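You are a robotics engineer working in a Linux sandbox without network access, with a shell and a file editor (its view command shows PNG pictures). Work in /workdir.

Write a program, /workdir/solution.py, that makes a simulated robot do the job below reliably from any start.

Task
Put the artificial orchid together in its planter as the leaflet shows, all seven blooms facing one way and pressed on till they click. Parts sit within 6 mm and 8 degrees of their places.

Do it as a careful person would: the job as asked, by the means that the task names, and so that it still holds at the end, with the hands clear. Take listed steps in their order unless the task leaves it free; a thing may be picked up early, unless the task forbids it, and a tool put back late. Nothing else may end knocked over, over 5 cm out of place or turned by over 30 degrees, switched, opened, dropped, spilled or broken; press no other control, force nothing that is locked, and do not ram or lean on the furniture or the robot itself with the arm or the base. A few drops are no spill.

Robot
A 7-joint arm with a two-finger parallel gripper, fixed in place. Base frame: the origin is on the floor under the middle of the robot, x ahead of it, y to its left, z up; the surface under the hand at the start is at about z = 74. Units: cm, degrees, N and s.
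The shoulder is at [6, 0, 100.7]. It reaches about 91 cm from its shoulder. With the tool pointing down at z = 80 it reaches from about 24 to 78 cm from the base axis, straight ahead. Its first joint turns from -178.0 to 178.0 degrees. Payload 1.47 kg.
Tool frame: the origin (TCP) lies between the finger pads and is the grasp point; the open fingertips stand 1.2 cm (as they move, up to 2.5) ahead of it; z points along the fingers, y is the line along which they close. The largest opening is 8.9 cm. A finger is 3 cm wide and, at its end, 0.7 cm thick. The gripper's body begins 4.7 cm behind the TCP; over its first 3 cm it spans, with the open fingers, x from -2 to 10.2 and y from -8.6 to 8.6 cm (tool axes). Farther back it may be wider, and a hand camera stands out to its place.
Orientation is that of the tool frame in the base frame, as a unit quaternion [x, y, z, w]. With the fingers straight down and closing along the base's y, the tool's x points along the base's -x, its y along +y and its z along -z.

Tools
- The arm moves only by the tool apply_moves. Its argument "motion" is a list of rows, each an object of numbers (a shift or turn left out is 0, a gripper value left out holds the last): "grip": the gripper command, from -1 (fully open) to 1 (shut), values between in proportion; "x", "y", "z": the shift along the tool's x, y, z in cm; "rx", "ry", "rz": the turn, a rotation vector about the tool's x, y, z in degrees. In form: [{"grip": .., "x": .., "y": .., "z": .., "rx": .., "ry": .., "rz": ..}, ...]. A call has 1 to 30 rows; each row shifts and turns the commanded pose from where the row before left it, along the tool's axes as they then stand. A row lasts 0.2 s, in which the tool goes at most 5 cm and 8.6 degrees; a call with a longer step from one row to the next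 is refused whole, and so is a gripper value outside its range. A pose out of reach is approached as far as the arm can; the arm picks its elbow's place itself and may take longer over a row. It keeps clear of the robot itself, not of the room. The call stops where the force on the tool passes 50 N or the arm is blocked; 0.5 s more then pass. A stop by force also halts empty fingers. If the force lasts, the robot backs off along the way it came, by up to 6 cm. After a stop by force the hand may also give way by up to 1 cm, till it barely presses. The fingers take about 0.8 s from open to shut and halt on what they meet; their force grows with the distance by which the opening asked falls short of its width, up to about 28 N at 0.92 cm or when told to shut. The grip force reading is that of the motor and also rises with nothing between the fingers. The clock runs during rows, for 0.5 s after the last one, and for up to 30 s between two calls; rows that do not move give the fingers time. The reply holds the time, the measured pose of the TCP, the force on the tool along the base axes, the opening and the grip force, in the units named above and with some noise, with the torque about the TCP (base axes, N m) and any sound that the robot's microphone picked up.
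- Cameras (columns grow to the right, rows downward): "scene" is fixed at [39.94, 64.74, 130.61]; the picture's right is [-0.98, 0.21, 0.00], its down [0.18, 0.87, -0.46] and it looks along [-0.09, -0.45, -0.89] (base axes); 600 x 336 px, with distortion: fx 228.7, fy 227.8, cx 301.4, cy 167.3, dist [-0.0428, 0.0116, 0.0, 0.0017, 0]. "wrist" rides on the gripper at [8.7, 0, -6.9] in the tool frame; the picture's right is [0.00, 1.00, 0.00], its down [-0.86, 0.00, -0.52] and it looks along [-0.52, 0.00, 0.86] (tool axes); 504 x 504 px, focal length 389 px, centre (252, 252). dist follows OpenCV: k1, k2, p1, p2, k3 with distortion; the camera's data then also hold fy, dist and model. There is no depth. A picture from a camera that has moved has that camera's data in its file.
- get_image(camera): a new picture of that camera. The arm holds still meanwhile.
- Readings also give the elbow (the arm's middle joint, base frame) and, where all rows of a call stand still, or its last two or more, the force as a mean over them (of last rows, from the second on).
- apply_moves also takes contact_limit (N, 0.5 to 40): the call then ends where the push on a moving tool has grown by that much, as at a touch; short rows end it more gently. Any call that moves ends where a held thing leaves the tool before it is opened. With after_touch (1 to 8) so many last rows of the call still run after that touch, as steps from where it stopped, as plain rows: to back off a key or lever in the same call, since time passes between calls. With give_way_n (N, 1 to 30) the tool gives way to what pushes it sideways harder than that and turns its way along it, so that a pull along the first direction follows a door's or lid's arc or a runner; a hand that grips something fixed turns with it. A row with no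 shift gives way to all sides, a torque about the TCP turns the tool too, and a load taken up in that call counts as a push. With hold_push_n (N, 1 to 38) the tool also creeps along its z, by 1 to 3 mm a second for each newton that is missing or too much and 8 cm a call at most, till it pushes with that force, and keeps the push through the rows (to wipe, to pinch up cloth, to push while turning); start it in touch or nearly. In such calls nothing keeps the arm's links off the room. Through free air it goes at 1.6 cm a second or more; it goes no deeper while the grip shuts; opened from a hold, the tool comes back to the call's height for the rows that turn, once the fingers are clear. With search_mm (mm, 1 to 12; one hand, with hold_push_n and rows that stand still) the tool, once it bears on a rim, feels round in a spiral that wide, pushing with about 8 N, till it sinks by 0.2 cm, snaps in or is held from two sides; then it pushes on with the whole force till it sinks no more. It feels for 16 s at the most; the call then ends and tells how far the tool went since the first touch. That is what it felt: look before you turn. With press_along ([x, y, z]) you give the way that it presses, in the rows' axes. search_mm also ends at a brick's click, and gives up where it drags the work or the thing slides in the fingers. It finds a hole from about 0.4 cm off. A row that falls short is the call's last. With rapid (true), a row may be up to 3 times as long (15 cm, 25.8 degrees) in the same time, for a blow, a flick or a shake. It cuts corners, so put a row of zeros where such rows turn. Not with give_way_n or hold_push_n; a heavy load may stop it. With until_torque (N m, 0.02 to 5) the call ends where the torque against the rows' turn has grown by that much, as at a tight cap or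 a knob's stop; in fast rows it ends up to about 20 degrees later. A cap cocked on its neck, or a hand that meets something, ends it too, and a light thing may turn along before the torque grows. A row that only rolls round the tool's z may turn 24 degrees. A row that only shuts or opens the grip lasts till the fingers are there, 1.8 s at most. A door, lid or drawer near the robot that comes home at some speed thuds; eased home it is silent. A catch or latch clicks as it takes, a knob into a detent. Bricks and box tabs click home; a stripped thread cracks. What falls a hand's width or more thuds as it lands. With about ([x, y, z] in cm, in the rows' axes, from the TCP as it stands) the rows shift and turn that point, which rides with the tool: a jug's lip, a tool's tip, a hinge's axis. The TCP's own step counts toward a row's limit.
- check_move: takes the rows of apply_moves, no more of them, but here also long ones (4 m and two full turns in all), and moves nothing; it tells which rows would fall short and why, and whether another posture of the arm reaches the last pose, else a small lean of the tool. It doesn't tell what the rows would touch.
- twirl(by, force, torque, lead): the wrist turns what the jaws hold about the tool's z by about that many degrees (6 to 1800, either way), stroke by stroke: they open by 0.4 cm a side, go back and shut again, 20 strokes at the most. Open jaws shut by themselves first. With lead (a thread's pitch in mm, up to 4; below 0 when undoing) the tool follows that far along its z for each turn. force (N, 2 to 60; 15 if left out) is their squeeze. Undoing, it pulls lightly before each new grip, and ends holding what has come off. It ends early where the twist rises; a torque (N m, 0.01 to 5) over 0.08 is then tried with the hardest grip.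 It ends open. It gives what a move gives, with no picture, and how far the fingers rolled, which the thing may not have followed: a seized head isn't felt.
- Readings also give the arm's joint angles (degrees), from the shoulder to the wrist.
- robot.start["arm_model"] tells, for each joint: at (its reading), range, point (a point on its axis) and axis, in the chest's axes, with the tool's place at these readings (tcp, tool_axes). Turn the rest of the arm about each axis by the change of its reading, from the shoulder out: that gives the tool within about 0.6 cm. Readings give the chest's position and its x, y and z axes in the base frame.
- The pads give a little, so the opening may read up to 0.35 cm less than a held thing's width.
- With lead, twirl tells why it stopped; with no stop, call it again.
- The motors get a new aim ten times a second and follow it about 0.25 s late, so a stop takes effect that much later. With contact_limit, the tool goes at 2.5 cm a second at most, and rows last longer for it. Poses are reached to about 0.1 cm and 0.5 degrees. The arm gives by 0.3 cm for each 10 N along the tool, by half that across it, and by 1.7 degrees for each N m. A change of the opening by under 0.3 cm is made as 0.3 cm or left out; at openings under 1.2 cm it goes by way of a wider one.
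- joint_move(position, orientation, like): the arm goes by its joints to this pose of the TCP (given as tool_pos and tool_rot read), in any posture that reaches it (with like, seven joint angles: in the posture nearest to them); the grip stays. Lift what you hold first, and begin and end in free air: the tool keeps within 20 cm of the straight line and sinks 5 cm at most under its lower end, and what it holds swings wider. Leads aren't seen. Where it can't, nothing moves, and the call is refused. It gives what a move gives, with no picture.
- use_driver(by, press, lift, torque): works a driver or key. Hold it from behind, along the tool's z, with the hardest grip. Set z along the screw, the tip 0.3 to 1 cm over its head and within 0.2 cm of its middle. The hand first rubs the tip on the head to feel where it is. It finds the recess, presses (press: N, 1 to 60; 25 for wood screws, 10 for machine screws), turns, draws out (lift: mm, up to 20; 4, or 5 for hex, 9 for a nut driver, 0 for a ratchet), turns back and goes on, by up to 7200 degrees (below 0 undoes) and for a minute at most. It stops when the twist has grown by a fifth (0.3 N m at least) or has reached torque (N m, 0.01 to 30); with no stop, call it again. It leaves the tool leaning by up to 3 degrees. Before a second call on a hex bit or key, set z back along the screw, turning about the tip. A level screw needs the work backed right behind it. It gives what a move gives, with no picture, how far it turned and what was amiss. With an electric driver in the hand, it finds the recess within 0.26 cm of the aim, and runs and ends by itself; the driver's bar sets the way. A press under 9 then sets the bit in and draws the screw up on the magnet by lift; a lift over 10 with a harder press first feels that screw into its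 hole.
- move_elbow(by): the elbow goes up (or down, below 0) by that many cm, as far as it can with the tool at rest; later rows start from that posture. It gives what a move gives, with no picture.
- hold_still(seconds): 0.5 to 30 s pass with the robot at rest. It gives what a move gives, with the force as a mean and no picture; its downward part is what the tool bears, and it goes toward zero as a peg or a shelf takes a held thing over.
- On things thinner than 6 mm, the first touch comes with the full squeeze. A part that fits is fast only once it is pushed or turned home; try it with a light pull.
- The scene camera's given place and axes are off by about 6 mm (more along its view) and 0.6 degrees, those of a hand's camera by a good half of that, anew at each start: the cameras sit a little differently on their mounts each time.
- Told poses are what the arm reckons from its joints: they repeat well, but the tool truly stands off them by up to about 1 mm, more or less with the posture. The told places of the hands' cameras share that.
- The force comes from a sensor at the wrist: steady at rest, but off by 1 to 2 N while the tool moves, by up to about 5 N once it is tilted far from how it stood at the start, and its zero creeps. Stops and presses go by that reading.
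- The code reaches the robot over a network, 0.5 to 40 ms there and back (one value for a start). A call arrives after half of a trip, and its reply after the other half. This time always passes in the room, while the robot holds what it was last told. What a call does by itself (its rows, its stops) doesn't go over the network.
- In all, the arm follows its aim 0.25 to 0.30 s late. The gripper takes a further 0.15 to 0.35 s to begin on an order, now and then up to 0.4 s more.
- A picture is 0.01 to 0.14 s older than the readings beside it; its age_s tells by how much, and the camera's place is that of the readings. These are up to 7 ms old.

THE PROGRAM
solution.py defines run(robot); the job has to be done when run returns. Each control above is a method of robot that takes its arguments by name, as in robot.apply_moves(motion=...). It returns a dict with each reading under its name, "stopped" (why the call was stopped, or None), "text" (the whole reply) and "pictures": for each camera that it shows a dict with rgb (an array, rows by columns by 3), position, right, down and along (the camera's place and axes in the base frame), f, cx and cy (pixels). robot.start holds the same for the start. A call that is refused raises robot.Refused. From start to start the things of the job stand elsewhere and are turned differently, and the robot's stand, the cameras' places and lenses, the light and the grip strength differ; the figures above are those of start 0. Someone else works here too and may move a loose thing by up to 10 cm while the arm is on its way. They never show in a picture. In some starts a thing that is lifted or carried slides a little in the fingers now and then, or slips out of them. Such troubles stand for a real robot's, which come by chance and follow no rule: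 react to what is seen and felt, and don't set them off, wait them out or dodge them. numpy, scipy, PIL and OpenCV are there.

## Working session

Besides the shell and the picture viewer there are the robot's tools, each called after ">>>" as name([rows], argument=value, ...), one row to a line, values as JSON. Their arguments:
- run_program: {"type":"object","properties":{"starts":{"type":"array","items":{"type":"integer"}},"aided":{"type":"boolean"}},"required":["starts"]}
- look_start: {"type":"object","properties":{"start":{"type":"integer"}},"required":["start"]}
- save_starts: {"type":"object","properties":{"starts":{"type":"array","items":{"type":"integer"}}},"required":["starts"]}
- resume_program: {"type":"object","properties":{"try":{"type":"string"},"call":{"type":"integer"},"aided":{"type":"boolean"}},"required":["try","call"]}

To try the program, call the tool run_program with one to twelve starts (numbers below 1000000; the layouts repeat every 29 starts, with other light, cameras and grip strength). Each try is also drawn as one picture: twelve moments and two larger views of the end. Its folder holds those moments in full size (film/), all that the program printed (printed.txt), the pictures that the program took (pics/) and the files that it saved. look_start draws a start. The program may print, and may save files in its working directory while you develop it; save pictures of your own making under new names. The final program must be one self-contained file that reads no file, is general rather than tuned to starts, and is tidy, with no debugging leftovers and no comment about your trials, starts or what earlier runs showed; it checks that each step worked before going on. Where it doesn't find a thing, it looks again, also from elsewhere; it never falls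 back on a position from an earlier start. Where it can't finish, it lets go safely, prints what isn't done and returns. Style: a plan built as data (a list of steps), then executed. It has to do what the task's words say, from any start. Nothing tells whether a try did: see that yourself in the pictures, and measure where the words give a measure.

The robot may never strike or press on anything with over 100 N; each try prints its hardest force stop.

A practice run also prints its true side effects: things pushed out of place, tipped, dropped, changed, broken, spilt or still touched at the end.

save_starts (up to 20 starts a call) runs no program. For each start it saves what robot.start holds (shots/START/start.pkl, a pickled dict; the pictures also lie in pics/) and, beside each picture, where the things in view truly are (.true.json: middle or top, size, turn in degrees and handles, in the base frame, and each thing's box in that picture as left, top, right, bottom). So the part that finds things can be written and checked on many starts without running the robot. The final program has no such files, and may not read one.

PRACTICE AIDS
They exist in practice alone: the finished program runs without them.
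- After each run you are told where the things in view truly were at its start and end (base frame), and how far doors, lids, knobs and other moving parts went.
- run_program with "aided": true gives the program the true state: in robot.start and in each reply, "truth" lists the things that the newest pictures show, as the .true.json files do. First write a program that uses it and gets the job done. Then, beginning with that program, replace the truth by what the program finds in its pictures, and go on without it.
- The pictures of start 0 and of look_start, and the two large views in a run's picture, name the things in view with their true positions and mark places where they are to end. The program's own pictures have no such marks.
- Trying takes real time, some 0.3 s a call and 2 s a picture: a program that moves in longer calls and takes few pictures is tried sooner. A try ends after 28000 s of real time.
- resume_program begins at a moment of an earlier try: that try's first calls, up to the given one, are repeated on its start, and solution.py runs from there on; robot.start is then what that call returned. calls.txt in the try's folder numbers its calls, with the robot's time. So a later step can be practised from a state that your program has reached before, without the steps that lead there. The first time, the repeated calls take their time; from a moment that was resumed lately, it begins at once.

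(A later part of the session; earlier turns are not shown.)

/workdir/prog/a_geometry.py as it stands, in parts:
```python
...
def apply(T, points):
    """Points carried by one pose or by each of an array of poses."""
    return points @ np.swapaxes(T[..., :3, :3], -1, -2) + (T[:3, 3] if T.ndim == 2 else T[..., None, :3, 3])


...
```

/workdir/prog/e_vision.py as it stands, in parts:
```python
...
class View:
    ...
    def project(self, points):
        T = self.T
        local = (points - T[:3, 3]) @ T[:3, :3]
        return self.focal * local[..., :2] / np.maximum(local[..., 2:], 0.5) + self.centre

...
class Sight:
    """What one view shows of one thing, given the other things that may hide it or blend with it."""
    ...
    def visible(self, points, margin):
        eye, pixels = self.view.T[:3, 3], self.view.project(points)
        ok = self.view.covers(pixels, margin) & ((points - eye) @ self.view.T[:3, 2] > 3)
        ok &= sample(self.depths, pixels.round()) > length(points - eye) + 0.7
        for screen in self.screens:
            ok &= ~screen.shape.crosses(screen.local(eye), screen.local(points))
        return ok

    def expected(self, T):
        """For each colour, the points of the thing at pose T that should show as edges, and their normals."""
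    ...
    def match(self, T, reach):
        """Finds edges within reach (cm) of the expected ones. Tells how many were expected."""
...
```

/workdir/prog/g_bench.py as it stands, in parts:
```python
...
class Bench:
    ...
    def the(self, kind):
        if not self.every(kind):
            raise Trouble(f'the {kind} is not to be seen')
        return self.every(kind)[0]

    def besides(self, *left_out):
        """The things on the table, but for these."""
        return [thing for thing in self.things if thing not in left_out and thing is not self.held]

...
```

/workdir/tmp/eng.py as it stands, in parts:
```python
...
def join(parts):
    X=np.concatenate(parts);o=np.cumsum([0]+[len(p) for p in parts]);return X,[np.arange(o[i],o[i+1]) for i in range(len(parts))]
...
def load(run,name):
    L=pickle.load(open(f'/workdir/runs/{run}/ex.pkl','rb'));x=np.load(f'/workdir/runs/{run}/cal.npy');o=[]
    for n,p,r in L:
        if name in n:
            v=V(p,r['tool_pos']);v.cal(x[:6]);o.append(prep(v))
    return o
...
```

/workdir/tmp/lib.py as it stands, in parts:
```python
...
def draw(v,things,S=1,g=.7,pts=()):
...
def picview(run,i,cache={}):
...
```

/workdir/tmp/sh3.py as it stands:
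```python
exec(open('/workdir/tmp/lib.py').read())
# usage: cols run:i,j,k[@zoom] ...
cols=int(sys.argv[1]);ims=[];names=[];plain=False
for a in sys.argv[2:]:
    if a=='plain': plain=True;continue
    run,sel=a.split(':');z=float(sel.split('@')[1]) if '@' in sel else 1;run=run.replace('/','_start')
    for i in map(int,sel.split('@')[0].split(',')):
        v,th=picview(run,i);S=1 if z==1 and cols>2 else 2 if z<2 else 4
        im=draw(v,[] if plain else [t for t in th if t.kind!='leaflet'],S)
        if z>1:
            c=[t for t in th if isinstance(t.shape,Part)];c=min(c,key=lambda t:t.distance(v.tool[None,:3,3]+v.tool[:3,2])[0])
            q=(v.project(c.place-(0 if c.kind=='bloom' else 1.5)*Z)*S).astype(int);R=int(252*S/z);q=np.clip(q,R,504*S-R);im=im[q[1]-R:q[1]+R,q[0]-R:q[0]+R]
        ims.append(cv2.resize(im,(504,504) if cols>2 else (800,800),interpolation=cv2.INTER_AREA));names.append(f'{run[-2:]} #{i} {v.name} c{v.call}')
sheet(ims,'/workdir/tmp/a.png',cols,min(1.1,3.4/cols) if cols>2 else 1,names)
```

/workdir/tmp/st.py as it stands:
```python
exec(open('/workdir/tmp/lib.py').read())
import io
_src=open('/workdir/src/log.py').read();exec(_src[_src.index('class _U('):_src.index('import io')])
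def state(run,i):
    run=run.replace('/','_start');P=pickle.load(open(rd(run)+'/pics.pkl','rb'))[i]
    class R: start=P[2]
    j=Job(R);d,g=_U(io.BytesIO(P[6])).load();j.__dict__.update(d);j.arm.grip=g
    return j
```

>>> run_program(starts=[31,36,32,37,38,39,40,41], aided=true)

```text
start 31: the program ran to its end; ended at 1010 s after 733 calls; force stops 0; side effects: none; picture: runs/036_start31/film.png
truly, at the start (base frame, cm): stone planter middle [42.3, 46.6, 77.5], turned -48.0 degrees; moss block middle [27.9, 41.3, 76.0], turned -11.0 degrees; long leaf middle [54.8, 53.6, 75.3], turned -46.0 degrees; long leaf middle [26.7, 72.3, 78.7], turned 136.0 degrees; short leaf middle [4.0, 58.3, 75.2], turned 51.0 degrees; short leaf middle [5.3, 50.7, 75.2], turned 6.0 degrees; short flower spike middle [68.7, 26.5, 82.7], turned -61.0 degrees; tall flower spike middle [73.4, 29.4, 86.7], turned -61.0 degrees; orchid bloom middle [49.9, 27.1, 78.5], turned -44.0 degrees; orchid bloom middle [54.8, 22.4, 78.5], turned -44.0 degrees; orchid bloom middle [59.8, 17.8, 78.5], turned -44.0 degrees; orchid bloom middle [64.7, 13.1, 78.5], turned -44.0 degrees; orchid bloom middle [47.7, 19.9, 78.5], turned -44.0 degrees; orchid bloom middle [52.6, 15.2, 78.5], turned -44.0 degrees; orchid bloom middle [57.5, 10.5, 78.5], turned -44.0 degrees; bloom peg block middle [54.9, 17.6, 75.9], turned -44.0 degrees
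truly, at the end (base frame, cm): stone planter middle [41.5, 47.6, 77.5], turned -47.0 degrees; moss block middle [41.5, 47.6, 80.4], turned -46.0 degrees; long leaf middle [32.8, 56.8, 84.2], turned 134.0 degrees; long leaf middle [50.2, 38.5, 84.2], turned -46.0 degrees; short leaf middle [45.4, 51.3, 84.2], turned 44.0 degrees; short leaf middle [37.5, 43.9, 84.2], turned -136.0 degrees; short flower spike middle [33.7, 55.5, 88.2], turned -46.0 degrees; tall flower spike middle [47.2, 41.5, 92.2], turned -46.0 degrees; orchid bloom middle [29.5, 59.5, 95.3], turned -46.0 degrees; orchid bloom middle [51.8, 36.2, 102.6], turned -47.0 degrees; orchid bloom middle [44.6, 43.8, 105.0], turned -48.0 degrees; orchid bloom middle [48.3, 39.9, 105.0], turned -45.0 degrees; orchid bloom middle [36.6, 51.9, 97.3], turned -46.0 degrees; orchid bloom middle [33.0, 55.7, 97.2], turned -46.0 degrees; orchid bloom middle [40.9, 47.7, 103.0], turned -44.0 degrees; bloom peg block middle [54.8, 17.5, 75.9], turned -44.0 degrees
The orchid is put together.

start 36: the program ran to its end; ended at 846 s after 501 calls; force stops 0; side effects: none; picture: runs/036_start36/film.png
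truly, at the start (base frame, cm): stone planter middle [42.7, 40.6, 77.5], turned -44.0 degrees; moss block middle [44.3, 9.3, 76.0], turned -53.0 degrees; long leaf middle [26.4, 75.3, 75.3], turned -147.0 degrees; long leaf middle [25.2, 55.6, 78.7], turned 118.0 degrees; short leaf middle [4.6, 41.3, 74.9], turned 148.0 degrees; short leaf middle [45.6, 69.9, 78.2], turned -11.0 degrees; short flower spike middle [66.0, 18.9, 82.7], turned -43.0 degrees; tall flower spike middle [69.6, 23.2, 86.7], turned -43.0 degrees; orchid bloom middle [52.9, 22.9, 78.5], turned -46.0 degrees; orchid bloom middle [57.6, 18.0, 78.5], turned -46.0 degrees; orchid bloom middle [62.3, 13.1, 78.5], turned -46.0 degrees; orchid bloom middle [67.0, 8.2, 78.5], turned -46.0 degrees; orchid bloom middle [50.4, 15.8, 78.5], turned -46.0 degrees; orchid bloom middle [55.1, 10.8, 78.5], turned -46.0 degrees; orchid bloom middle [59.8, 5.9, 78.5], turned -46.0 degrees; bloom peg block middle [57.4, 13.1, 75.9], turned -46.0 degrees
truly, at the end (base frame, cm): stone planter middle [48.8, 46.1, 77.5], turned -71.0 degrees; moss block middle [48.9, 46.1, 80.4], turned -71.0 degrees; long leaf middle [36.5, 37.2, 75.3], turned -69.0 degrees; long leaf middle [44.7, 58.0, 84.2], turned 109.0 degrees; short leaf middle [4.6, 41.3, 74.9], turned 148.0 degrees; short leaf middle [45.7, 69.9, 78.2], turned -11.0 degrees; short flower spike middle [66.0, 18.9, 82.7], turned -43.0 degrees; tall flower spike middle [69.6, 23.2, 86.7], turned -43.0 degrees; orchid bloom middle [52.9, 22.9, 78.5], turned -46.0 degrees; orchid bloom middle [57.6, 18.0, 78.5], turned -46.0 degrees; orchid bloom middle [62.3, 13.1, 78.5], turned -46.0 degrees; orchid bloom middle [67.0, 8.2, 78.5], turned -46.0 degrees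; leaf block middle [23.9, 50.6, 75.5], turned -62.0 degrees; bloom peg block middle [57.4, 13.1, 75.9], turned -46.0 degrees; spike block middle [66.5, 22.2, 75.5], turned -43.0 degrees; leaflet middle [69.8, 53.0, 87.3], turned -51.0 degrees
Looking again: the long leaf does not go into its place.
Looking again: the long leaf does not go into its place.
Looking again: the long leaf does not go into its place.
Looking again: the long leaf does not go into its place.
Not done: the moss has 1 of 2 of the part "long leaf".
Not done: the moss has 0 of 2 of the part "short leaf".
Not done: the moss has 0 of 1 of the part "short spike".
Not done: the short spike has 0 of 3 of the part "bloom".
Not done: the moss has 0 of 1 of the part "tall spike".
Not done: the tall spike has 0 of 4 of the part "bloom".
The orchid has not passed its last check.

start 32: the program ran to its end; ended at 986 s after 745 calls; force stops 0; side effects: none; picture: runs/036_start32/film.png
truly, at the start (base frame, cm): stone planter middle [46.4, 48.3, 77.5], turned 135.0 degrees; moss block middle [49.7, 28.3, 76.0], turned -131.0 degrees; long leaf middle [37.1, 66.7, 76.9], turned -159.0 degrees; long leaf middle [51.0, 57.9, 75.3], turned -35.0 degrees; short leaf middle [16.6, 63.0, 75.2], turned 155.0 degrees; short leaf middle [28.7, 42.2, 75.2], turned 128.0 degrees; short flower spike middle [76.8, 23.5, 82.7], turned -50.0 degrees; tall flower spike middle [80.9, 27.3, 86.7], turned -50.0 degrees; orchid bloom middle [58.8, 22.4, 78.5], turned -35.0 degrees; orchid bloom middle [64.4, 18.5, 78.5], turned -35.0 degrees; orchid bloom middle [70.0, 14.6, 78.5], turned -35.0 degrees; orchid bloom middle [75.5, 10.7, 78.5], turned -35.0 degrees; orchid bloom middle [57.7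, 14.8, 78.5], turned -35.0 degrees; orchid bloom middle [63.3, 11.0, 78.5], turned -35.0 degrees; orchid bloom middle [68.9, 7.1, 78.5], turned -35.0 degrees; bloom peg block middle [65.2, 13.7, 75.9], turned -35.0 degrees
truly, at the end (base frame, cm): stone planter middle [43.5, 46.6, 77.5], turned 135.0 degrees; moss block middle [43.4, 46.6, 80.4], turned -45.0 degrees; long leaf middle [52.3, 37.6, 84.2], turned -45.0 degrees; long leaf middle [34.5, 55.6, 84.2], turned 135.0 degrees; short leaf middle [47.3, 50.4, 84.2], turned 45.0 degrees; short leaf middle [39.5, 42.8, 84.2], turned -135.0 degrees; short flower spike middle [35.6, 54.4, 88.2], turned -45.0 degrees; tall flower spike middle [49.3, 40.5, 92.2], turned -45.0 degrees; orchid bloom middle [38.7, 50.9, 97.3], turned -45.0 degrees; orchid bloom middle [42.8, 46.6, 103.0], turned -44.0 degrees; orchid bloom middle [46.6, 42.7, 105.0], turned -43.0 degrees; orchid bloom middle [50.3, 38.9, 105.0], turned -45.0 degrees; orchid bloom middle [31.4, 58.4, 95.3], turned -45.0 degrees; orchid bloom middle [35.0, 54.7, 97.2], turned -46.0 degrees; orchid bloom middle [53.9, 35.3, 102.6], turned -47.0 degrees; leaf block middle [31.1, 58.8, 75.5], turned -45.0 degrees
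The orchid is put together.

start 37: the program ran to its end; ended at 1115 s after 836 calls; force stops 0; side effects: none; picture: runs/036_start37/film.png
truly, at the start (base frame, cm): stone planter middle [51.6, 46.3, 77.5], turned 142.0 degrees; moss block middle [24.7, 37.3, 76.0], turned -37.0 degrees; long leaf middle [43.1, 61.2, 75.3], turned -144.0 degrees; long leaf middle [35.0, 55.6, 75.3], turned 71.0 degrees; short leaf middle [25.7, 47.9, 75.2], turned -127.0 degrees; short leaf middle [12.0, 59.6, 75.2], turned -37.0 degrees; short flower spike middle [68.5, 22.6, 82.7], turned -47.0 degrees; tall flower spike middle [72.4, 26.6, 86.7], turned -47.0 degrees; orchid bloom middle [48.6, 25.8, 78.5], turned -41.0 degrees; orchid bloom middle [53.7, 21.4, 78.5], turned -41.0 degrees; orchid bloom middle [58.9, 16.9, 78.5], turned -41.0 degrees; orchid bloom middle [64.0, 12.4, 78.5], turned -41.0 degrees; orchid bloom middle [46.7, 18.5, 78.5], turned -41.0 degrees; orchid bloom middle [51.8, 14.0, 78.5], turned -41.0 degrees; orchid bloom middle [56.9, 9.5, 78.5], turned -41.0 degrees; bloom peg block middle [54.0, 16.5, 75.9], turned -41.0 degrees
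truly, at the end (base frame, cm): stone planter middle [48.2, 42.9, 77.5], turned 147.0 degrees; moss block middle [48.1, 42.9, 80.4], turned -33.0 degrees; long leaf middle [58.7, 36.0, 84.2], turned -33.0 degrees; long leaf middle [37.5, 49.7, 84.2], turned 147.0 degrees; short leaf middle [45.2, 38.3, 84.2], turned -123.0 degrees; short leaf middle [51.1, 47.4, 84.2], turned 57.0 degrees; short flower spike middle [57.4, 37.0, 88.2], turned 147.0 degrees; tall flower spike middle [41.0, 47.4, 92.2], turned 147.0 degrees; orchid bloom middle [58.2, 36.8, 97.2], turned 146.0 degrees; orchid bloom middle [35.2, 51.4, 102.6], turned 149.0 degrees; orchid bloom middle [44.0, 45.7, 105.0], turned 147.0 degrees; orchid bloom middle [39.6, 48.6, 105.0], turned 147.0 degrees; orchid bloom middle [62.5, 34.0, 95.3], turned 147.0 degrees; orchid bloom middle [53.7, 39.7, 97.3], turned 147.0 degrees; orchid bloom middle [48.6, 42.7, 103.0], turned 146.0 degrees; leaf block middle [25.7, 64.1, 75.5], turned -46.0 degrees
Looking again: the long leaf is not where it was.
The orchid is put together.

start 38: the program ran to its end; ended at 986 s after 712 calls; force stops 0; side effects: none; picture: runs/036_start38/film.png
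truly, at the start (base frame, cm): stone planter middle [38.9, 33.2, 77.5], turned 45.0 degrees; moss block middle [51.6, 7.7, 76.0], turned 116.0 degrees; long leaf middle [33.0, 68.4, 75.4], turned 20.0 degrees; long leaf middle [53.2, 49.2, 75.3], turned -23.0 degrees; short leaf middle [9.7, 51.6, 75.2], turned -14.0 degrees; short leaf middle [28.8, 40.0, 75.2], turned 130.0 degrees; short flower spike middle [68.3, 26.1, 82.7], turned -54.0 degrees; tall flower spike middle [72.7, 29.7, 86.7], turned -54.0 degrees; orchid bloom middle [53.3, 28.6, 78.5], turned -41.0 degrees; orchid bloom middle [58.5, 24.2, 78.5], turned -41.0 degrees; orchid bloom middle [63.6, 19.7, 78.5], turned -41.0 degrees; orchid bloom middle [68.8, 15.3, 78.5], turned -41.0 degrees; orchid bloom middle [51.5, 21.2, 78.5], turned -41.0 degrees; orchid bloom middle [56.6, 16.8, 78.5], turned -41.0 degrees; orchid bloom middle [61.8, 12.4, 78.5], turned -41.0 degrees; bloom peg block middle [58.8, 19.3, 75.9], turned -41.0 degrees
truly, at the end (base frame, cm): stone planter middle [38.9, 33.2, 77.5], turned 45.0 degrees; moss block middle [38.9, 33.2, 80.4], turned -135.0 degrees; long leaf middle [47.9, 42.0, 84.2], turned 45.0 degrees; long leaf middle [30.0, 24.3, 84.2], turned -135.0 degrees; short leaf middle [35.1, 37.1, 84.2], turned 135.0 degrees; short leaf middle [42.8, 29.3, 84.2], turned -45.0 degrees; short flower spike middle [46.8, 41.0, 88.2], turned -135.0 degrees; tall flower spike middle [32.9, 27.3, 92.2], turned -135.0 degrees; orchid bloom middle [47.0, 41.7, 97.2], turned -136.0 degrees; orchid bloom middle [27.7, 22.6, 102.6], turned -135.0 degrees; orchid bloom middle [35.2, 29.9, 105.0], turned -136.0 degrees; orchid bloom middle [31.4, 26.2, 105.0], turned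 -135.0 degrees; orchid bloom middle [50.7, 45.3, 95.3], turned -136.0 degrees; orchid bloom middle [43.3, 37.9, 97.3], turned -136.0 degrees; orchid bloom middle [39.1, 33.7, 103.0], turned -136.0 degrees; leaf block middle [26.7, 55.2, 75.5], turned -48.0 degrees
The orchid is put together.

start 39: the program ran to its end; ended at 1273 s after 878 calls; force stops 0; side effects: none; picture: runs/036_start39/film.png
truly, at the start (base frame, cm): stone planter middle [46.2, 53.9, 77.5], turned 157.0 degrees; moss block middle [29.6, 34.0, 76.0], turned -56.0 degrees; long leaf middle [27.4, 80.5, 75.3], turned -100.0 degrees; long leaf middle [12.6, 40.5, 74.9], turned 138.0 degrees; short leaf middle [41.3, 65.4, 75.2], turned -128.0 degrees; short leaf middle [28.4, 59.7, 75.2], turned -154.0 degrees; short flower spike middle [65.5, 28.9, 82.7], turned -45.0 degrees; tall flower spike middle [69.2, 33.0, 86.7], turned -45.0 degrees; orchid bloom middle [50.1, 32.0, 78.5], turned -45.0 degrees; orchid bloom middle [55.0, 27.2, 78.5], turned -45.0 degrees; orchid bloom middle [59.8, 22.4, 78.5], turned -45.0 degrees; orchid bloom middle [64.6, 17.6, 78.5], turned -45.0 degrees; orchid bloom middle [47.7, 24.8, 78.5], turned -45.0 degrees; orchid bloom middle [52.6, 20.0, 78.5], turned -45.0 degrees; orchid bloom middle [57.4, 15.2, 78.5], turned -45.0 degrees; bloom peg block middle [54.9, 22.3, 75.9], turned -45.0 degrees
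truly, at the end (base frame, cm): stone planter middle [42.4, 47.4, 77.5], turned 151.0 degrees; moss block middle [42.4, 47.5, 80.4], turned -29.0 degrees; long leaf middle [53.5, 41.4, 84.2], turned -29.0 degrees; long leaf middle [31.3, 53.5, 84.2], turned 151.0 degrees; short leaf middle [39.8, 42.7, 84.2], turned -119.0 degrees; short leaf middle [45.0, 52.2, 84.2], turned 61.0 degrees; short flower spike middle [52.2, 42.3, 88.2], turned 151.0 degrees; tall flower spike middle [35.1, 51.6, 92.2], turned 151.0 degrees; orchid bloom middle [57.4, 39.7, 95.3], turned 151.0 degrees; orchid bloom middle [29.0, 55.1, 102.6], turned 151.0 degrees; orchid bloom middle [38.2, 50.1, 105.0], turned 151.0 degrees; orchid bloom middle [33.6, 52.7, 105.0], turned 152.0 degrees; orchid bloom middle [48.2, 44.7, 97.3], turned 151.0 degrees; orchid bloom middle [52.9, 42.2, 97.2], turned 151.0 degrees; orchid bloom middle [43.0, 47.5, 103.0], turned 150.0 degrees; bloom peg block middle [54.8, 22.4, 75.9], turned -45.0 degrees
Looking again: the long leaf does not sit in its place.
The orchid is put together.

start 40: the program ran to its end; ended at 1013 s after 767 calls; force stops 0; side effects: none; picture: runs/036_start40/film.png
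truly, at the start (base frame, cm): stone planter middle [48.5, 43.8, 77.5], turned -37.0 degrees; moss block middle [37.4, 34.6, 76.0], turned 114.0 degrees; long leaf middle [20.7, 77.0, 75.3], turned 102.0 degrees; long leaf middle [20.3, 60.6, 78.7], turned 135.0 degrees; short leaf middle [16.1, 41.3, 75.2], turned -172.0 degrees; short leaf middle [12.4, 56.7, 75.2], turned -107.0 degrees; short flower spike middle [69.2, 17.9, 82.7], turned -31.0 degrees; tall flower spike middle [71.8, 22.8, 86.7], turned -31.0 degrees; orchid bloom middle [47.7, 25.1, 78.5], turned -46.0 degrees; orchid bloom middle [52.4, 20.2, 78.5], turned -46.0 degrees; orchid bloom middle [57.1, 15.3, 78.5], turned -46.0 degrees; orchid bloom middle [61.8, 10.4, 78.5], turned -46.0 degrees; orchid bloom middle [45.1, 18.0, 78.5], turned -46.0 degrees; orchid bloom middle [49.8, 13.1, 78.5], turned -46.0 degrees; orchid bloom middle [54.6, 8.2, 78.5], turned -46.0 degrees; leaf block middle [20.5, 55.1, 75.5], turned -45.0 degrees
truly, at the end (base frame, cm): stone planter middle [48.3, 42.7, 77.5], turned -37.0 degrees; moss block middle [48.3, 42.6, 80.4], turned 143.0 degrees; long leaf middle [58.3, 35.0, 84.2], turned -37.0 degrees; long leaf middle [38.2, 50.2, 84.2], turned 143.0 degrees; short leaf middle [45.0, 38.3, 84.2], turned -127.0 degrees; short leaf middle [51.5, 47.0, 84.2], turned 53.0 degrees; short flower spike middle [57.2, 36.1, 88.2], turned 143.0 degrees; tall flower spike middle [41.4, 47.6, 92.2], turned 143.0 degrees; orchid bloom middle [57.9, 36.0, 97.2], turned 142.0 degrees; orchid bloom middle [35.9, 51.8, 102.6], turned 143.0 degrees; orchid bloom middle [44.2, 45.5, 105.0], turned 143.0 degrees; orchid bloom middle [40.0, 48.7, 105.0], turned 143.0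 degrees; orchid bloom middle [62.0, 32.9, 95.3], turned 142.0 degrees; orchid bloom middle [53.7, 39.2, 97.3], turned 142.0 degrees; orchid bloom middle [48.6, 42.3, 103.0], turned 142.0 degrees; leaf block middle [20.7, 54.6, 75.5], turned -45.0 degrees
The orchid is put together.

start 41: the program ran to its end; ended at 1178 s after 815 calls; force stops 0; side effects: orchid bloom7 is still touched; picture: runs/036_start41/film.png
truly, at the start (base frame, cm): stone planter middle [47.3, -19.3, 77.5], turned 176.0 degrees; moss block middle [26.3, -36.1, 76.0], turned -105.0 degrees; long leaf middle [43.4, -6.7, 75.3], turned 27.0 degrees; long leaf middle [65.2, 8.8, 75.3], turned 86.0 degrees; short leaf middle [37.1, 8.1, 78.8], turned 87.0 degrees; short leaf middle [24.2, -19.4, 75.2], turned 113.0 degrees; short flower spike middle [52.3, -45.2, 82.7], turned -82.0 degrees; tall flower spike middle [57.8, -44.1, 86.7], turned -82.0 degrees; orchid bloom middle [45.1, -39.3, 78.5], turned -90.0 degrees; orchid bloom middle [45.1, -46.1, 78.5], turned -90.0 degrees; orchid bloom middle [38.3, -42.7, 78.5], turned -90.0 degrees; leaflet middle [75.0, -21.4, 87.3], turned -84.0 degrees; spike block middle [54.8, -43.0, 75.5], turned -82.0 degrees; bloom peg block middle [41.6, -49.5, 75.9], turned -90.0 degrees; leaf block middle [40.7, 5.8, 75.5], turned -93.0 degrees
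truly, at the end (base frame, cm): stone planter middle [47.4, -19.3, 77.5], turned 176.0 degrees; moss block middle [47.4, -19.4, 80.4], turned -4.0 degrees; long leaf middle [34.8, -18.5, 84.2], turned 176.0 degrees; long leaf middle [60.0, -20.3, 84.2], turned -4.0 degrees; short leaf middle [47.0, -24.8, 84.2], turned -94.0 degrees; short leaf middle [47.8, -14.0, 84.2], turned 86.0 degrees; short flower spike middle [58.4, -20.0, 88.2], turned 176.0 degrees; tall flower spike middle [39.0, -18.7, 92.2], turned 176.0 degrees; orchid bloom middle [53.8, -19.3, 97.3], turned 175.0 degrees; orchid bloom middle [47.9, -19.0, 103.0], turned 176.0 degrees; orchid bloom middle [45.0, -52.9, 78.5], turned -90.0 degrees; orchid bloom middle [45.1, -59.7, 78.5], turned -90.0 degrees; orchid bloom middle [64.3, -20.1, 95.3], turned 175.0 degrees; orchid bloom middle [59.1, -19.7, 97.2], turned 175.0 degrees; orchid bloom middle [23.7, -45.6, 77.9], turned -168.0 degrees; bloom peg block middle [41.5, -49.5, 75.9], turned -90.0 degrees
Looking again: the short leaf does not sit in its place.
Looking again: the moss is not where it was.
Looking again: the moss is not where it was.
Looking again: the bloom does not go into its place.
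Not done: the tall spike has 1 of 4 of the part "bloom".
The orchid has not passed its last check.
```

```bash
cd /workdir; python tmp/sum.py 036 b
```

```text
== 036_start31
193 long leaf edges0 28/30>moss c182: w4.96 t-0.09 S(0.07 -0.01 0°) R R R R R R R R R R R
355 short leaf faces0 11/67>leaf rack c210: w0.95 t-2.27 f23s(-0.01 none) t-2.44 f17s(-0.02 none) t-0.12 S(0.04 0.03 0°)
555 bloom cap0 3/1>short spike c102: w1.45 t-0.98 f17s(-0.07 none) t-0.21 {snap} S(0.31 -0.27 1°)
1010.5  END cpu 201 14
== 036_start32
708 tall spike stem0 44/45>moss c224: w0.61 t-2.45 f6s(-2.23) <#93_hold tall spike ((0.0, 0), (1.0, 2), 31)> S(0.14 -0.04 1°)
986.4  END cpu 137 14
== 036_start36
212 long leaf faces0 47/77>leaf rack c293: w1.08 <#33_hold long leaf ((0.22, 260), (0.42, 268), 31)> t-2.53 f17s(-0.32 none) t-2.75 f17s(-0.05 none) <#37_hold long leaf ((0.19, 248), (0.5, 242), 31)> t-2.6 f17s(-0.14 none) <#39_hold long leaf ((0.18, 247), (0.42, 249), 31)> t-2.58 f17s(-0.56 none) !the long leaf does not go into its place@405
 <#50 planter ((0.2, 208), (0.25, 211), 25)> <#51_hold long leaf ((0.03, 240), (0.29, 182), 31)> <#52_hold long leaf ((0.05, 240), (0.24, 203), 31)> <#53_hold long leaf ((0.03, 240), (0.28, 224), 31)> t-2.4 f17s(-0.19 none) <#54_hold long leaf ((0.05, 240), (0.33, 189), 31)> <#55_hold long leaf ((0.05, 240), (0.29, 205), 31)> t-2.36 f17s(-0.14 none) <#56_hold long leaf ((0.06, 240), (0.3, 203), 31)> <#57_hold long leaf ((0.04, 240), (0.28, 190), 31)> t-2.27 f17s(-0.13 none) <#58_hold long leaf ((0.05, 240), (0.38, 206), 31)> <#59_hold long leaf ((0.04, 240), (0.31, 198), 31)> t-2.19 f17s(-0.08 none) <#60_hold long leaf ((0.06, 240), (0.43, 198), 31)> <#61_hold long leaf ((0.05, 240), (0.32, 195), 31)> !the long leaf does not go into its place@588
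 <#71_hold long leaf ((0.03, 240), (0.3, 213), 31)> <#72_hold long leaf ((0.04, 240), (0.44, 207), 31)> <#73_hold long leaf ((0.06, 240), (0.3, 205), 31)> t-2.23 f17s(-0.45 none) <#74_hold long leaf ((0.06, 232), (0.44, 170), 31)> <#75_hold long leaf ((0.07, 232), (0.48, 174), 31)> <#76_hold long leaf ((0.07, 240), (0.55, 154), 31)> <#77_hold long leaf ((0.08, 240), (0.61, 180), 31)> t-2. <#78_hold long leaf ((0.06, 234), (0.5, 179), 31)> <#79_hold long leaf ((0.08, 232), (0.57, 169), 31)> <#80_hold long leaf ((0.09, 240), (0.67, 139), 31)> <#81_hold long leaf ((0.06, 240), (0.45, 183), 31)> t-1.99 <#82_hold long leaf ((0.06, 234), (0.39, 160), 31)> <#83_hold long leaf ((0.06, 232), (0.56, 163), 31)> <#84_hold long leaf ((0.07, 240), (0.53, 178), 31)> <#85_hold long leaf ((0.08, 240), (0.53, 180), 31)> t-1.91 <#86_hold long leaf ((0.07, 232), (0.51, 166), 31)> <#87_hold long leaf ((0.08, 232), (0.56, 165), 31)> <#88_hold long leaf ((0.08, 240), (0.69, 134), 31)> <#89_hold long leaf ((0.07, 240), (0.49, 181), 31)> !the long leaf does not go into its place@717
 <#99_hold long leaf ((0.09, 240), (0.66, 127), 31)> <#100_hold long leaf ((0.07, 240), (0.73, 123), 31)> <#101_hold long leaf ((0.07, 240), (0.58, 136), 31)> t-1.89 <#102_hold long leaf ((0.08, 232), (0.69, 117), 31)> <#103_hold long leaf ((0.16, 230), (0.62, 115), 31)> <#104_hold long leaf ((0.14, 240), (0.66, 125), 31)> <#105_hold long leaf ((0.12, 240), (0.64, 126), 31)> t-1.67 <#106_hold long leaf ((0.13, 230), (0.56, 158), 31)> <#107_hold long leaf ((0.2, 230), (0.64, 111), 31)> <#108_hold long leaf ((0.16, 240), (0.7, 128), 31)> <#109_hold long leaf ((0.12, 240), (0.69, 127), 31)> t-1.66 <#110_hold long leaf ((0.16, 230), (0.59, 193), 31)> <#111_hold long leaf ((0.21, 228), (0.66, 122), 31)> <#112_hold long leaf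 ((0.21, 240), (0.68, 127), 31)> <#113_hold long leaf ((0.19, 240), (0.63, 133), 31)> t-1.56 <#114_hold long leaf ((0.2, 230), (0.6, 125), 31)> <#115_hold long leaf ((0.22, 226), (0.62, 145), 31)> <#116_hold long leaf ((0.22, 240), (0.61, 159), 31)> <#117_hold long leaf ((0.22, 240), (0.61, 148), 31)> !the long leaf does not go into its place@837
846.0  END cpu 212 2
== 036_start37
216 long leaf faces0 41/63>leaf rack c257: <#31 long leaf (0.06, 246)> !the long leaf is not where it was@233
 <#40 long leaf (0.07, 728)>
1115.2  END cpu 161 14
== 036_start38
310 short leaf faces0 28/66>moss c128: w1.01 R R R R t-2.25 f24s(0.06 none) S(0.64 0.01 2°)
985.5  END cpu 119 14
== 036_start39
244 long leaf faces0 44/68>leaf rack c299: w1.05 t-2.31 f23s(-0.1 none) S(0.30 0.09 3°) <#39 long leaf (0.27, 280)> !the long leaf does not sit in its place@324
614 short leaf faces-20 47/85>leaf rack c414: w0.88 t-0.29
777 short spike stem0 28/30>moss c176: w0.6 R R t-0.2 S(0.06 0.10 0°)
1273.4  END cpu 179 14
== 036_start40
182 long leaf faces0 19/78>leaf rack c343: w1.04 t-2.48 f8s(-2.39) S(0.30 -0.00 0°)
1013.4  END cpu 130 14
== 036_start41
361 short leaf faces0 45/72>moss c250: w0.95 R R t-2.37 f9s(-1.9) S(0.02 0.01 2°) <#52 short leaf (0.35, 245)> !the short leaf does not sit in its place@430
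694 tall spike bend0 13/15>moss c17: w0.61 t-2.73 f17s(-0.01 none) t-2.72 f17s(0.0 none) <#94 moss ((0.47, 51), (0.4, 53), 25)> !the moss is not where it was@777
 t-2.75 f17s(0.0 none) t-2.95 f17s(-0.02 none) t-2.97 f17s(0.0 none) <#110 moss ((0.46, 52), (0.36, 70), 25)> !the moss is not where it was@904
1041 bloom cap0 2/1>tall spike c90: w1.43 t-0.23 t-0.27 t-0.22 t-0.17 !the bloom does not go into its place@1161
1178.3  END cpu 153 11
```

```bash
cd /workdir && awk '$1>=700 && $1<=780' runs/036_start41/log.txt | grep -vE " plan(_over_rack|_over_table)? |fit_parts" | cut -c1-160 | head -22; awk '$1>=1060 && $1<=1100' runs/036_start41/log.txt | grep -vE " plan(_over_rack|_over_table)? |fit_parts" | cut -c1-130 | head -32; python tmp/sh3.py 3 036/41:52,90,94,123,125,126
```

```text
 700.5     #87 track spike rack True (1.0, 48) [-0.02 -0.   -0.01] [-0.1  0.  -0. ] err [-0.  -0.1  0. ]
 700.5     #87 track tall spike True (0.96, 285) [0.   0.03 0.  ] [-0.  -0.2  0.1] err [-0.  -0.   0.1]
 703.7      move 4 left [ 0.05 -0.02  0.03] F [ 0.3  0.4 -0.1] w 2.18 
 703.7      shut w 0.61 F [0.5, 0.5, -0.1]
 707.8     #88 track_hold tall spike True ((0.87, 171), (0.96, 169), 3) [-0.01  0.04  0.04] [ 0.  -0.1  0.6] err [ 0.  -0.   0.1]
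 707.8   choose tall spike [1] -> <tall spike[56.9,-38.7,81.6] bend0 lean 13/15 seat:moss[3.0,0.0,0.0]0 cost 10> 
 707.8   place seat:moss[3.0,0.0,0.0]0
 717.9     #89 track_hold tall spike True ((0.62, 169), (0.8, 182), 3) [0.01 0.03 0.25] [ 0.1  0.3 -1. ] err [-1.3  0.2  1. ]
 717.9     #89 track moss True ((0.51, 47), (0.44, 36), 25) [ 0.08  0.07 -0.01] [ 0.  0. -0.] err [0. 0. 0.]
 720.9     #90 track_hold tall spike True ((0.88, 187), (0.86, 172), 3) [-0.  0.  0.] [-0.  0.  0.] err [-1.4  0.2  1.1]
 720.9     #90 track moss True ((0.51, 95), (0.37, 119), 25) [-0.01 -0.01  0.  ] [-0.  -0.  -0.1] err [0. 0. 0.]
 724.5     #91 track_hold tall spike True ((0.83, 187), (0.8, 184), 3) [-0. -0.  0.] [0. 0. 0.] err [-1.3  0.2  1. ]
 724.5     #91 track moss True ((0.6, 121), (0.36, 125), 25) [-0.  0. -0.] [-0.  0.  0.] err [0. 0. 0.]
 727.9      move 2 left [-0.06  0.01 -2.73] F [0.6 0.1 0.4] w 0.61 STOP
 745.0      feel 17s ['[-0.25, 0.04, -0.01]']
 745.0    push_home seat:moss[3.0,0.0,0.0]0 2.27 -> False 
 749.3     #92 track_hold tall spike True ((0.86, 187), (0.85, 176), 3) [0. 0. 0.] [-0.  0.  0.] err [-1.3  0.2  1. ]
 749.3     #92 track moss True ((0.64, 50), (0.39, 54), 25) [-0.03 -0.04  0.01] [ 0.  -0.  -0.4] err [-0. -0.  0.]
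 752.5     #93 track_hold tall spike True ((0.79, 187), (0.74, 182), 3) [-0. -0.  0.] [0. 0. 0.] err [-1.4  0.2  1.1]
 752.5     #93 track moss True ((0.65, 78), (0.35, 88), 25) [ 0.04  0.06 -0.01] [-0.   0.   0.4] err [0. 0. 0.]
 755.6      move 2 left [ 0.    0.05 -2.72] F [ 0.  -0.6  0.4] w 0.61 STOP
 772.8      feel 17s ['[0.0, -0.22, 0.0]']
1060.1     #134 track_hold bloom True ((0.69, 89), (1.0, 93), 3) [ 0.03 -0.01  0.05] [ 0.3 -0.6  0.5] err [-0.2  0.  -0.1]
1060.1   choose bloom [1] -> <bloom[38.6,-56.3,80.1] cap0 lean 4/2 seat:tall spike[11.9,0.0,19.0]-90 cost 37> 
1060.1   place seat:tall spike[11.9,0.0,19.0]-90
1070.2     #135 track_hold bloom True ((1.0, 93), (1.0, 93), 3) [-0.  0. -0.] [0. 0. 0.] err [-0.   0.2 -0.1]
1070.2     #135 track tall spike True (0.92, 296) [-0.04  0.01 -0.01] [ 0.1 -0.   0.2] err [-0.1 -0.   0.1]
1072.8     #136 track_hold bloom True ((1.0, 93), (1.0, 94), 3) [-0.  0. -0.] [0. 0. 0.] err [-0.1  0.2 -0. ]
1072.8     #136 track tall spike True (0.89, 668) [ 0.02 -0.    0.  ] [-0.   0.   0.1] err [-0.1 -0.   0.1]
1075.5     #137 track_hold bloom True ((1.0, 93), (1.0, 91), 3) [-0.  0. -0.] [0. 0. 0.] err [ 0.   0.2 -0. ]
1075.5     #137 track tall spike True (0.89, 895) [ 0.01  0.   -0.01] [-0.  0. -0.] err [-0.1 -0.   0. ]
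1078.4      move 2 left [ 0.02 -0.01 -0.23] F [-0.1  0.3  0.7] w 1.43 STOP
1078.4     click_on
1079.6        move  left [ 0.03  0.02 -0.16] F [-1.7  0.3  3.9] w 1.43 
1080.7        move  left [-0.03 -0.02 -0.2 ] F [-3.5  0.4  6.6] w 1.43 
1081.8        move  left [ 0.09  0.02 -0.15] F [-5.3  0.5 10.2] w 1.43 
1083.0        move  left [ 0.03  0.01 -0.16] F [-7.2  0.7 13.5] w 1.43 
1084.1        move  left [ 0.01  0.02 -0.1 ] F [-7.1  0.7 14. ] w 1.43 
1085.3        move  left [ 0.04  0.04 -0.12] F [-8.8  0.9 16.8] w 1.43 
1086.4        move  left [0.02 0.02 0.  ] F [-8.7  1.  17.2] w 1.43 
1087.5        move  left [-0.05 -0.01  0.  ] F [-8.6  1.  16.8] w 1.43 
1088.7        move  left [0.01 0.05 0.07] F [-8.7  1.1 16.4] w 1.43 
1089.8        move  left [ 0.   -0.02 -0.08] F [-8.6  1.  17.6] w 1.43 
1090.9        move  left [ 0.05  0.02 -0.17] F [-9.7  1.5 20.3] w 1.43 
1092.1        move  left [-0.01  0.01 -0.19] F [-12.6   1.5  24.6] w 1.43 
1093.2        move  left [ 0.03  0.03 -0.18] F [-13.4   1.7  26.5] w 1.43 
1093.2    push_home seat:tall spike[11.9,0.0,19.0]-90 0.89 -> False 
1098.3     #138 track_hold bloom True ((0.0, 93), (1.0, 95), 3) [-0.03 -0.02  0.89] [-0.4  0.4  0.2] err [-0.1  0.2 -0. ]
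1098.3     #138 track tall spike True (0.87, 378) [0.06 0.03 0.02] [-0.2 -0.2 -0.1] err [-0.1 -0.   0.1]
```

View /workdir/tmp/a.png

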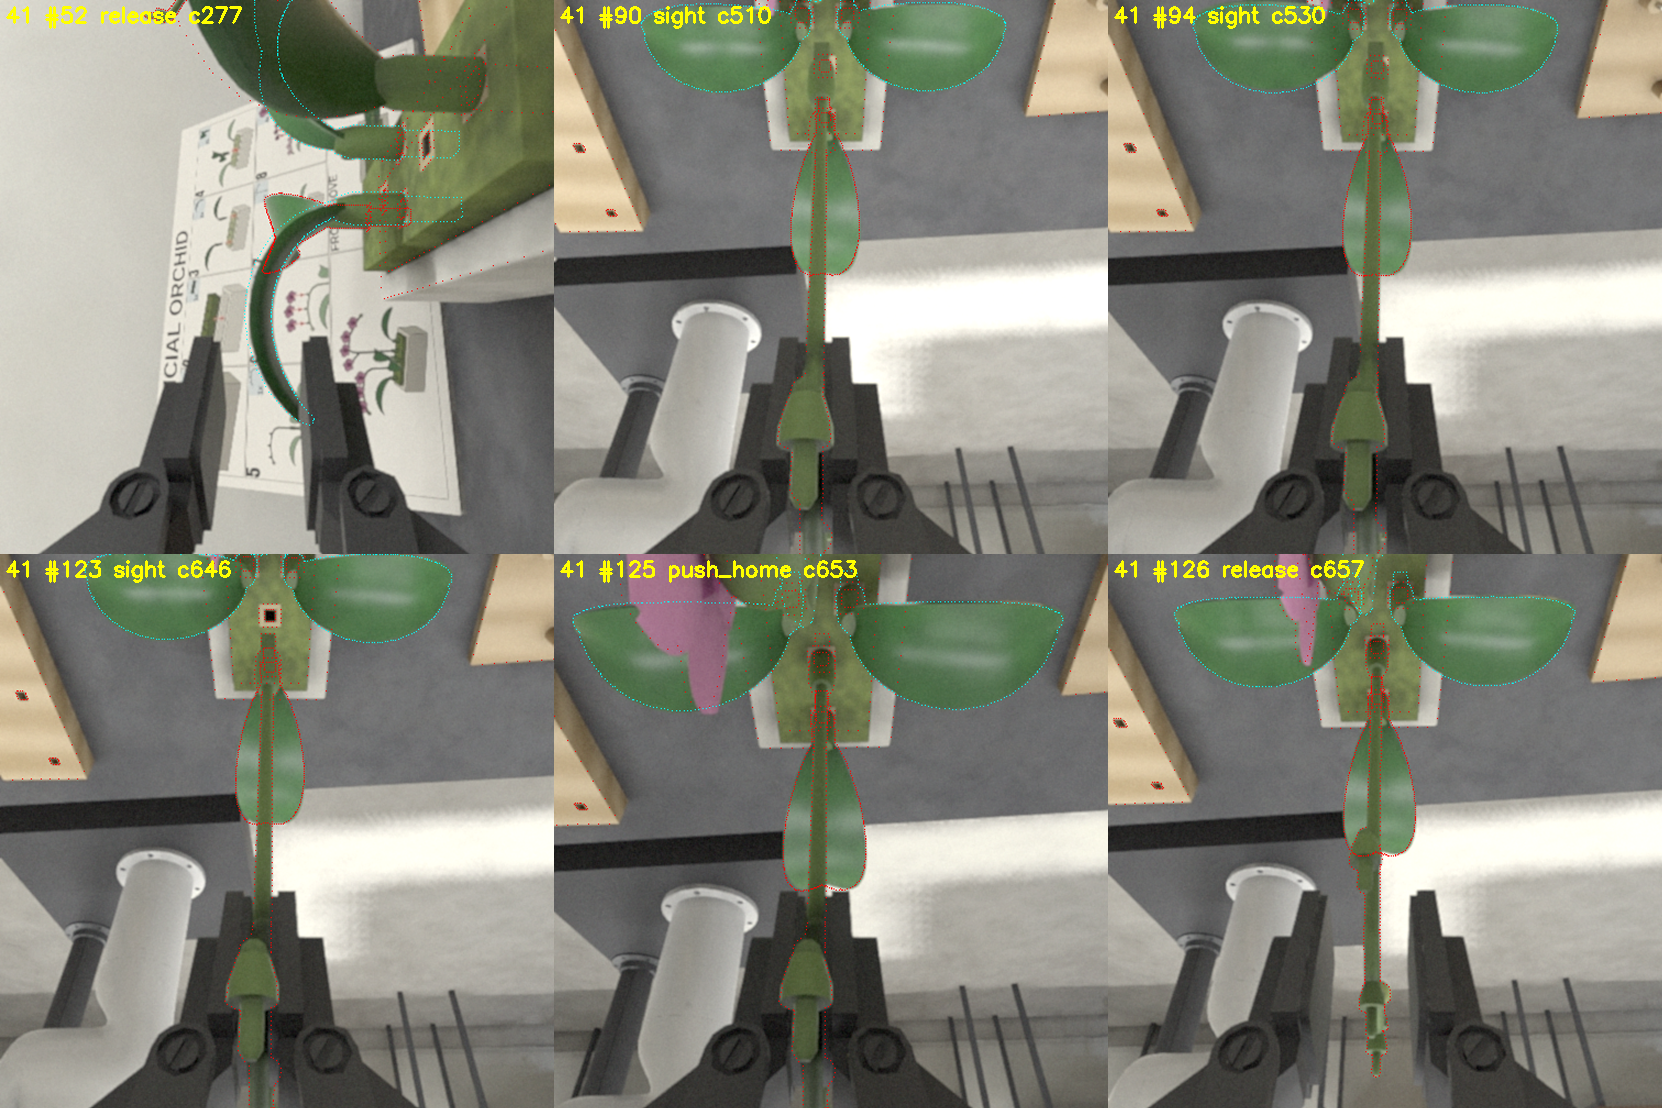

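```bash
cd /workdir && cat > tmp/clicks.py <<'E'
import sys,glob,re,math
for d in sorted(sum((glob.glob('/workdir/runs/%s*'%a) for a in sys.argv[2:]),[])):
    seat=None;tr=None
    for l in open(d+'/log.txt'):
        b=l[6:].strip()
        if b.startswith('place seat'): seat=b[11:]
        elif b.startswith('click_on'): tr=[];snap=''
        elif tr is not None and 'snap' in b: snap='*'
        elif tr is not None and b.startswith('move  left'):
            F=list(map(float,b.split('F [')[1].split(']')[0].split()));tr.append('%.0f/%.0f%s'%(F[2],math.hypot(*F[:2]),snap))
        elif tr is not None and b.startswith('push_home'):
            if re.search(sys.argv[1],seat): print(d[-2:],seat[:1]+seat.split('[')[1].split(',')[0],' '.join(tr))
            tr=None
E
python tmp/clicks.py '11\.9' 035 036; python tmp/clicks.py '.' 036_start41 | head -4; python tmp/sh3.py 3 036/36:31,32,33,34 036/39:38,39
```

```text
29 t11.9 3/2 4/3 6/3 9/4 12/5 14/6 16/7 16/8*
33 t11.9 3/1 4/2 6/3 7/3 9/4 10/5 12/6 13/6 15/8*
34 t11.9 2/2 4/3 6/4 8/4 10/5 11/6 13/6 15/8*
36 t11.9 2/1 4/2 7/3 8/4 10/4 12/5 14/6 15/6*
57 t11.9 2/2 4/3 7/4 9/5 11/6 13/7 14/7*
31 t11.9 3/1 4/2 7/2 8/3 10/4 12/5 13/5*
32 t11.9 3/2 5/3 6/4 8/4 10/5 12/6 14/6 14/7*
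37 t11.9 2/1 4/1 6/1 8/2 9/2 10/3 11/4*
38 t11.9 4/2 8/4 10/5 14/8 14/8*
39 t11.9 3/1 5/1 6/2 8/2 9/3 12/4 13/5 14/5*
40 t11.9 2/1 4/2 6/2 8/3 9/3 11/4 12/5 13/6 14/6*
41 t11.9 4/2 7/4 10/5 14/7 14/7 17/9 17/9 17/9 16/9 18/9 20/10 25/13 26/14
41 t11.9 3/2 7/4 9/5 14/7 17/9 21/11 24/13 27/14
41 t11.9 3/1 6/3 10/5 14/7 17/9 21/11 24/12 27/14
41 t11.9 4/2 8/3 10/5 14/7 17/9 21/11 25/12
41 s13.5 3/2 4/3 6/4 8/5 8/5 10/6 12/6 13/7 14/8*
41 s3.0 3/0 5/0 7/1 9/1 12/1 14/1 15/2*
41 s8.3 2/1 4/1 6/2 8/3 10/4 12/5 13/4 16/5*
41 t-4.0 3/1 6/2 7/2 10/2 12/2 13/3 16/3*
```

View /workdir/tmp/a.png

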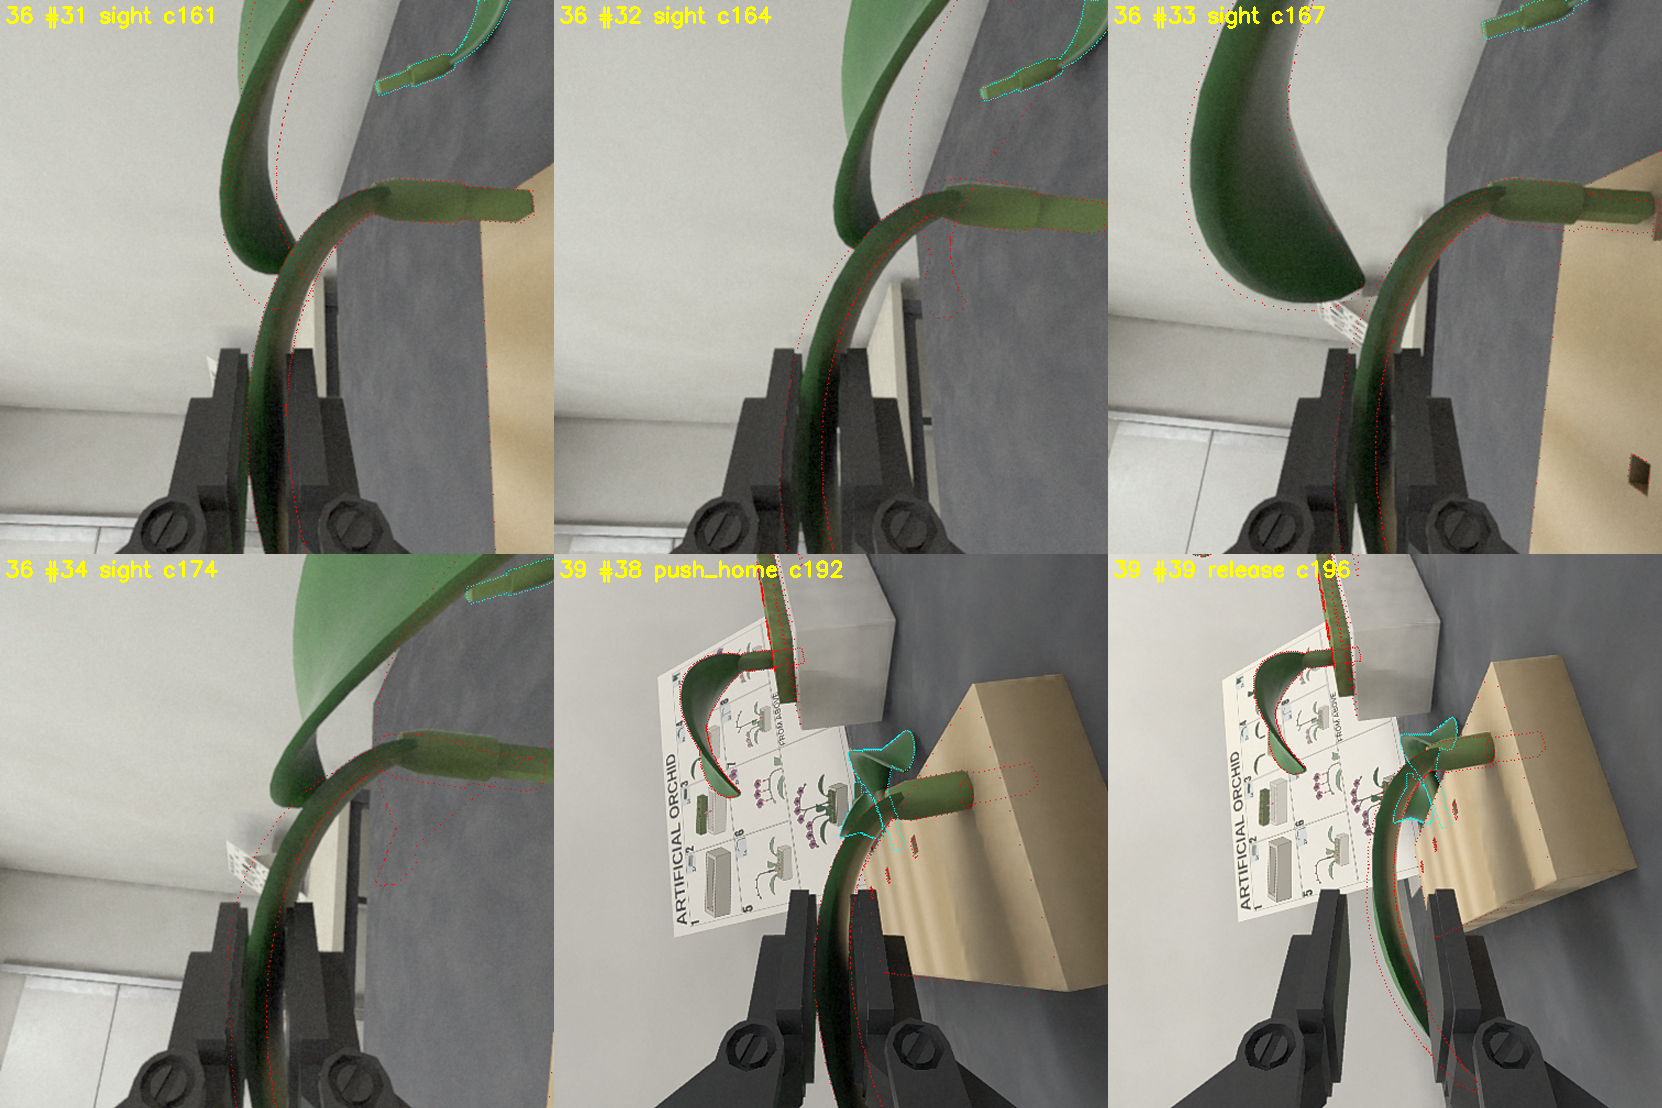

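```bash
cd /workdir && cat > tmp/k5.py <<'E'
exec(open('/workdir/tmp/st.py').read())
for d in sorted(glob.glob('runs/03[56]*')):
    P=pickle.load(open(d+'/pics.pkl','rb'));F=[p[2]['grasp_force'] for p in P if 1.3<p[2]['gripper_width']<1.5];print(d[-2:],round(np.median(F),1) if F else '',end='; ')
print()
j=state('036/41',90);v=picview('036_start41',90)[0];v.load=[j.held];m=j.the('moss');S=Sight(v,m,j.besides(m))
im=draw(v,[],2);n=S.match(m.T,.1)
for c,p,nn in S.expected(m.T):
    ok=S.visible(apply(m.T,p),5)
    for q,o in zip(v.project(apply(m.T,p)),ok): cv2.circle(im,(int(q[0]*2+1),int(q[1]*2+1)),2,(0,0,255) if o else (128,128,128),-1)
for q in S.edges: cv2.circle(im,(int(q[0]*2+1),int(q[1]*2+1)),2,(255,0,0),-1)
cv2.imwrite('tmp/a.png',cv2.resize(im[0:330,330:660],None,fx=2,fy=2));print(n,len(S.edges))
E
python tmp/k5.py
```

```text
29 27.9; 31 27.7; 33 27.9; 34 23.9; 36 22.0; 57 27.8; 31 27.8; 32 27.9; 36 ; 37 27.9; 38 27.8; 39 26.0; 40 27.8; 41 27.9; 
50 27
```

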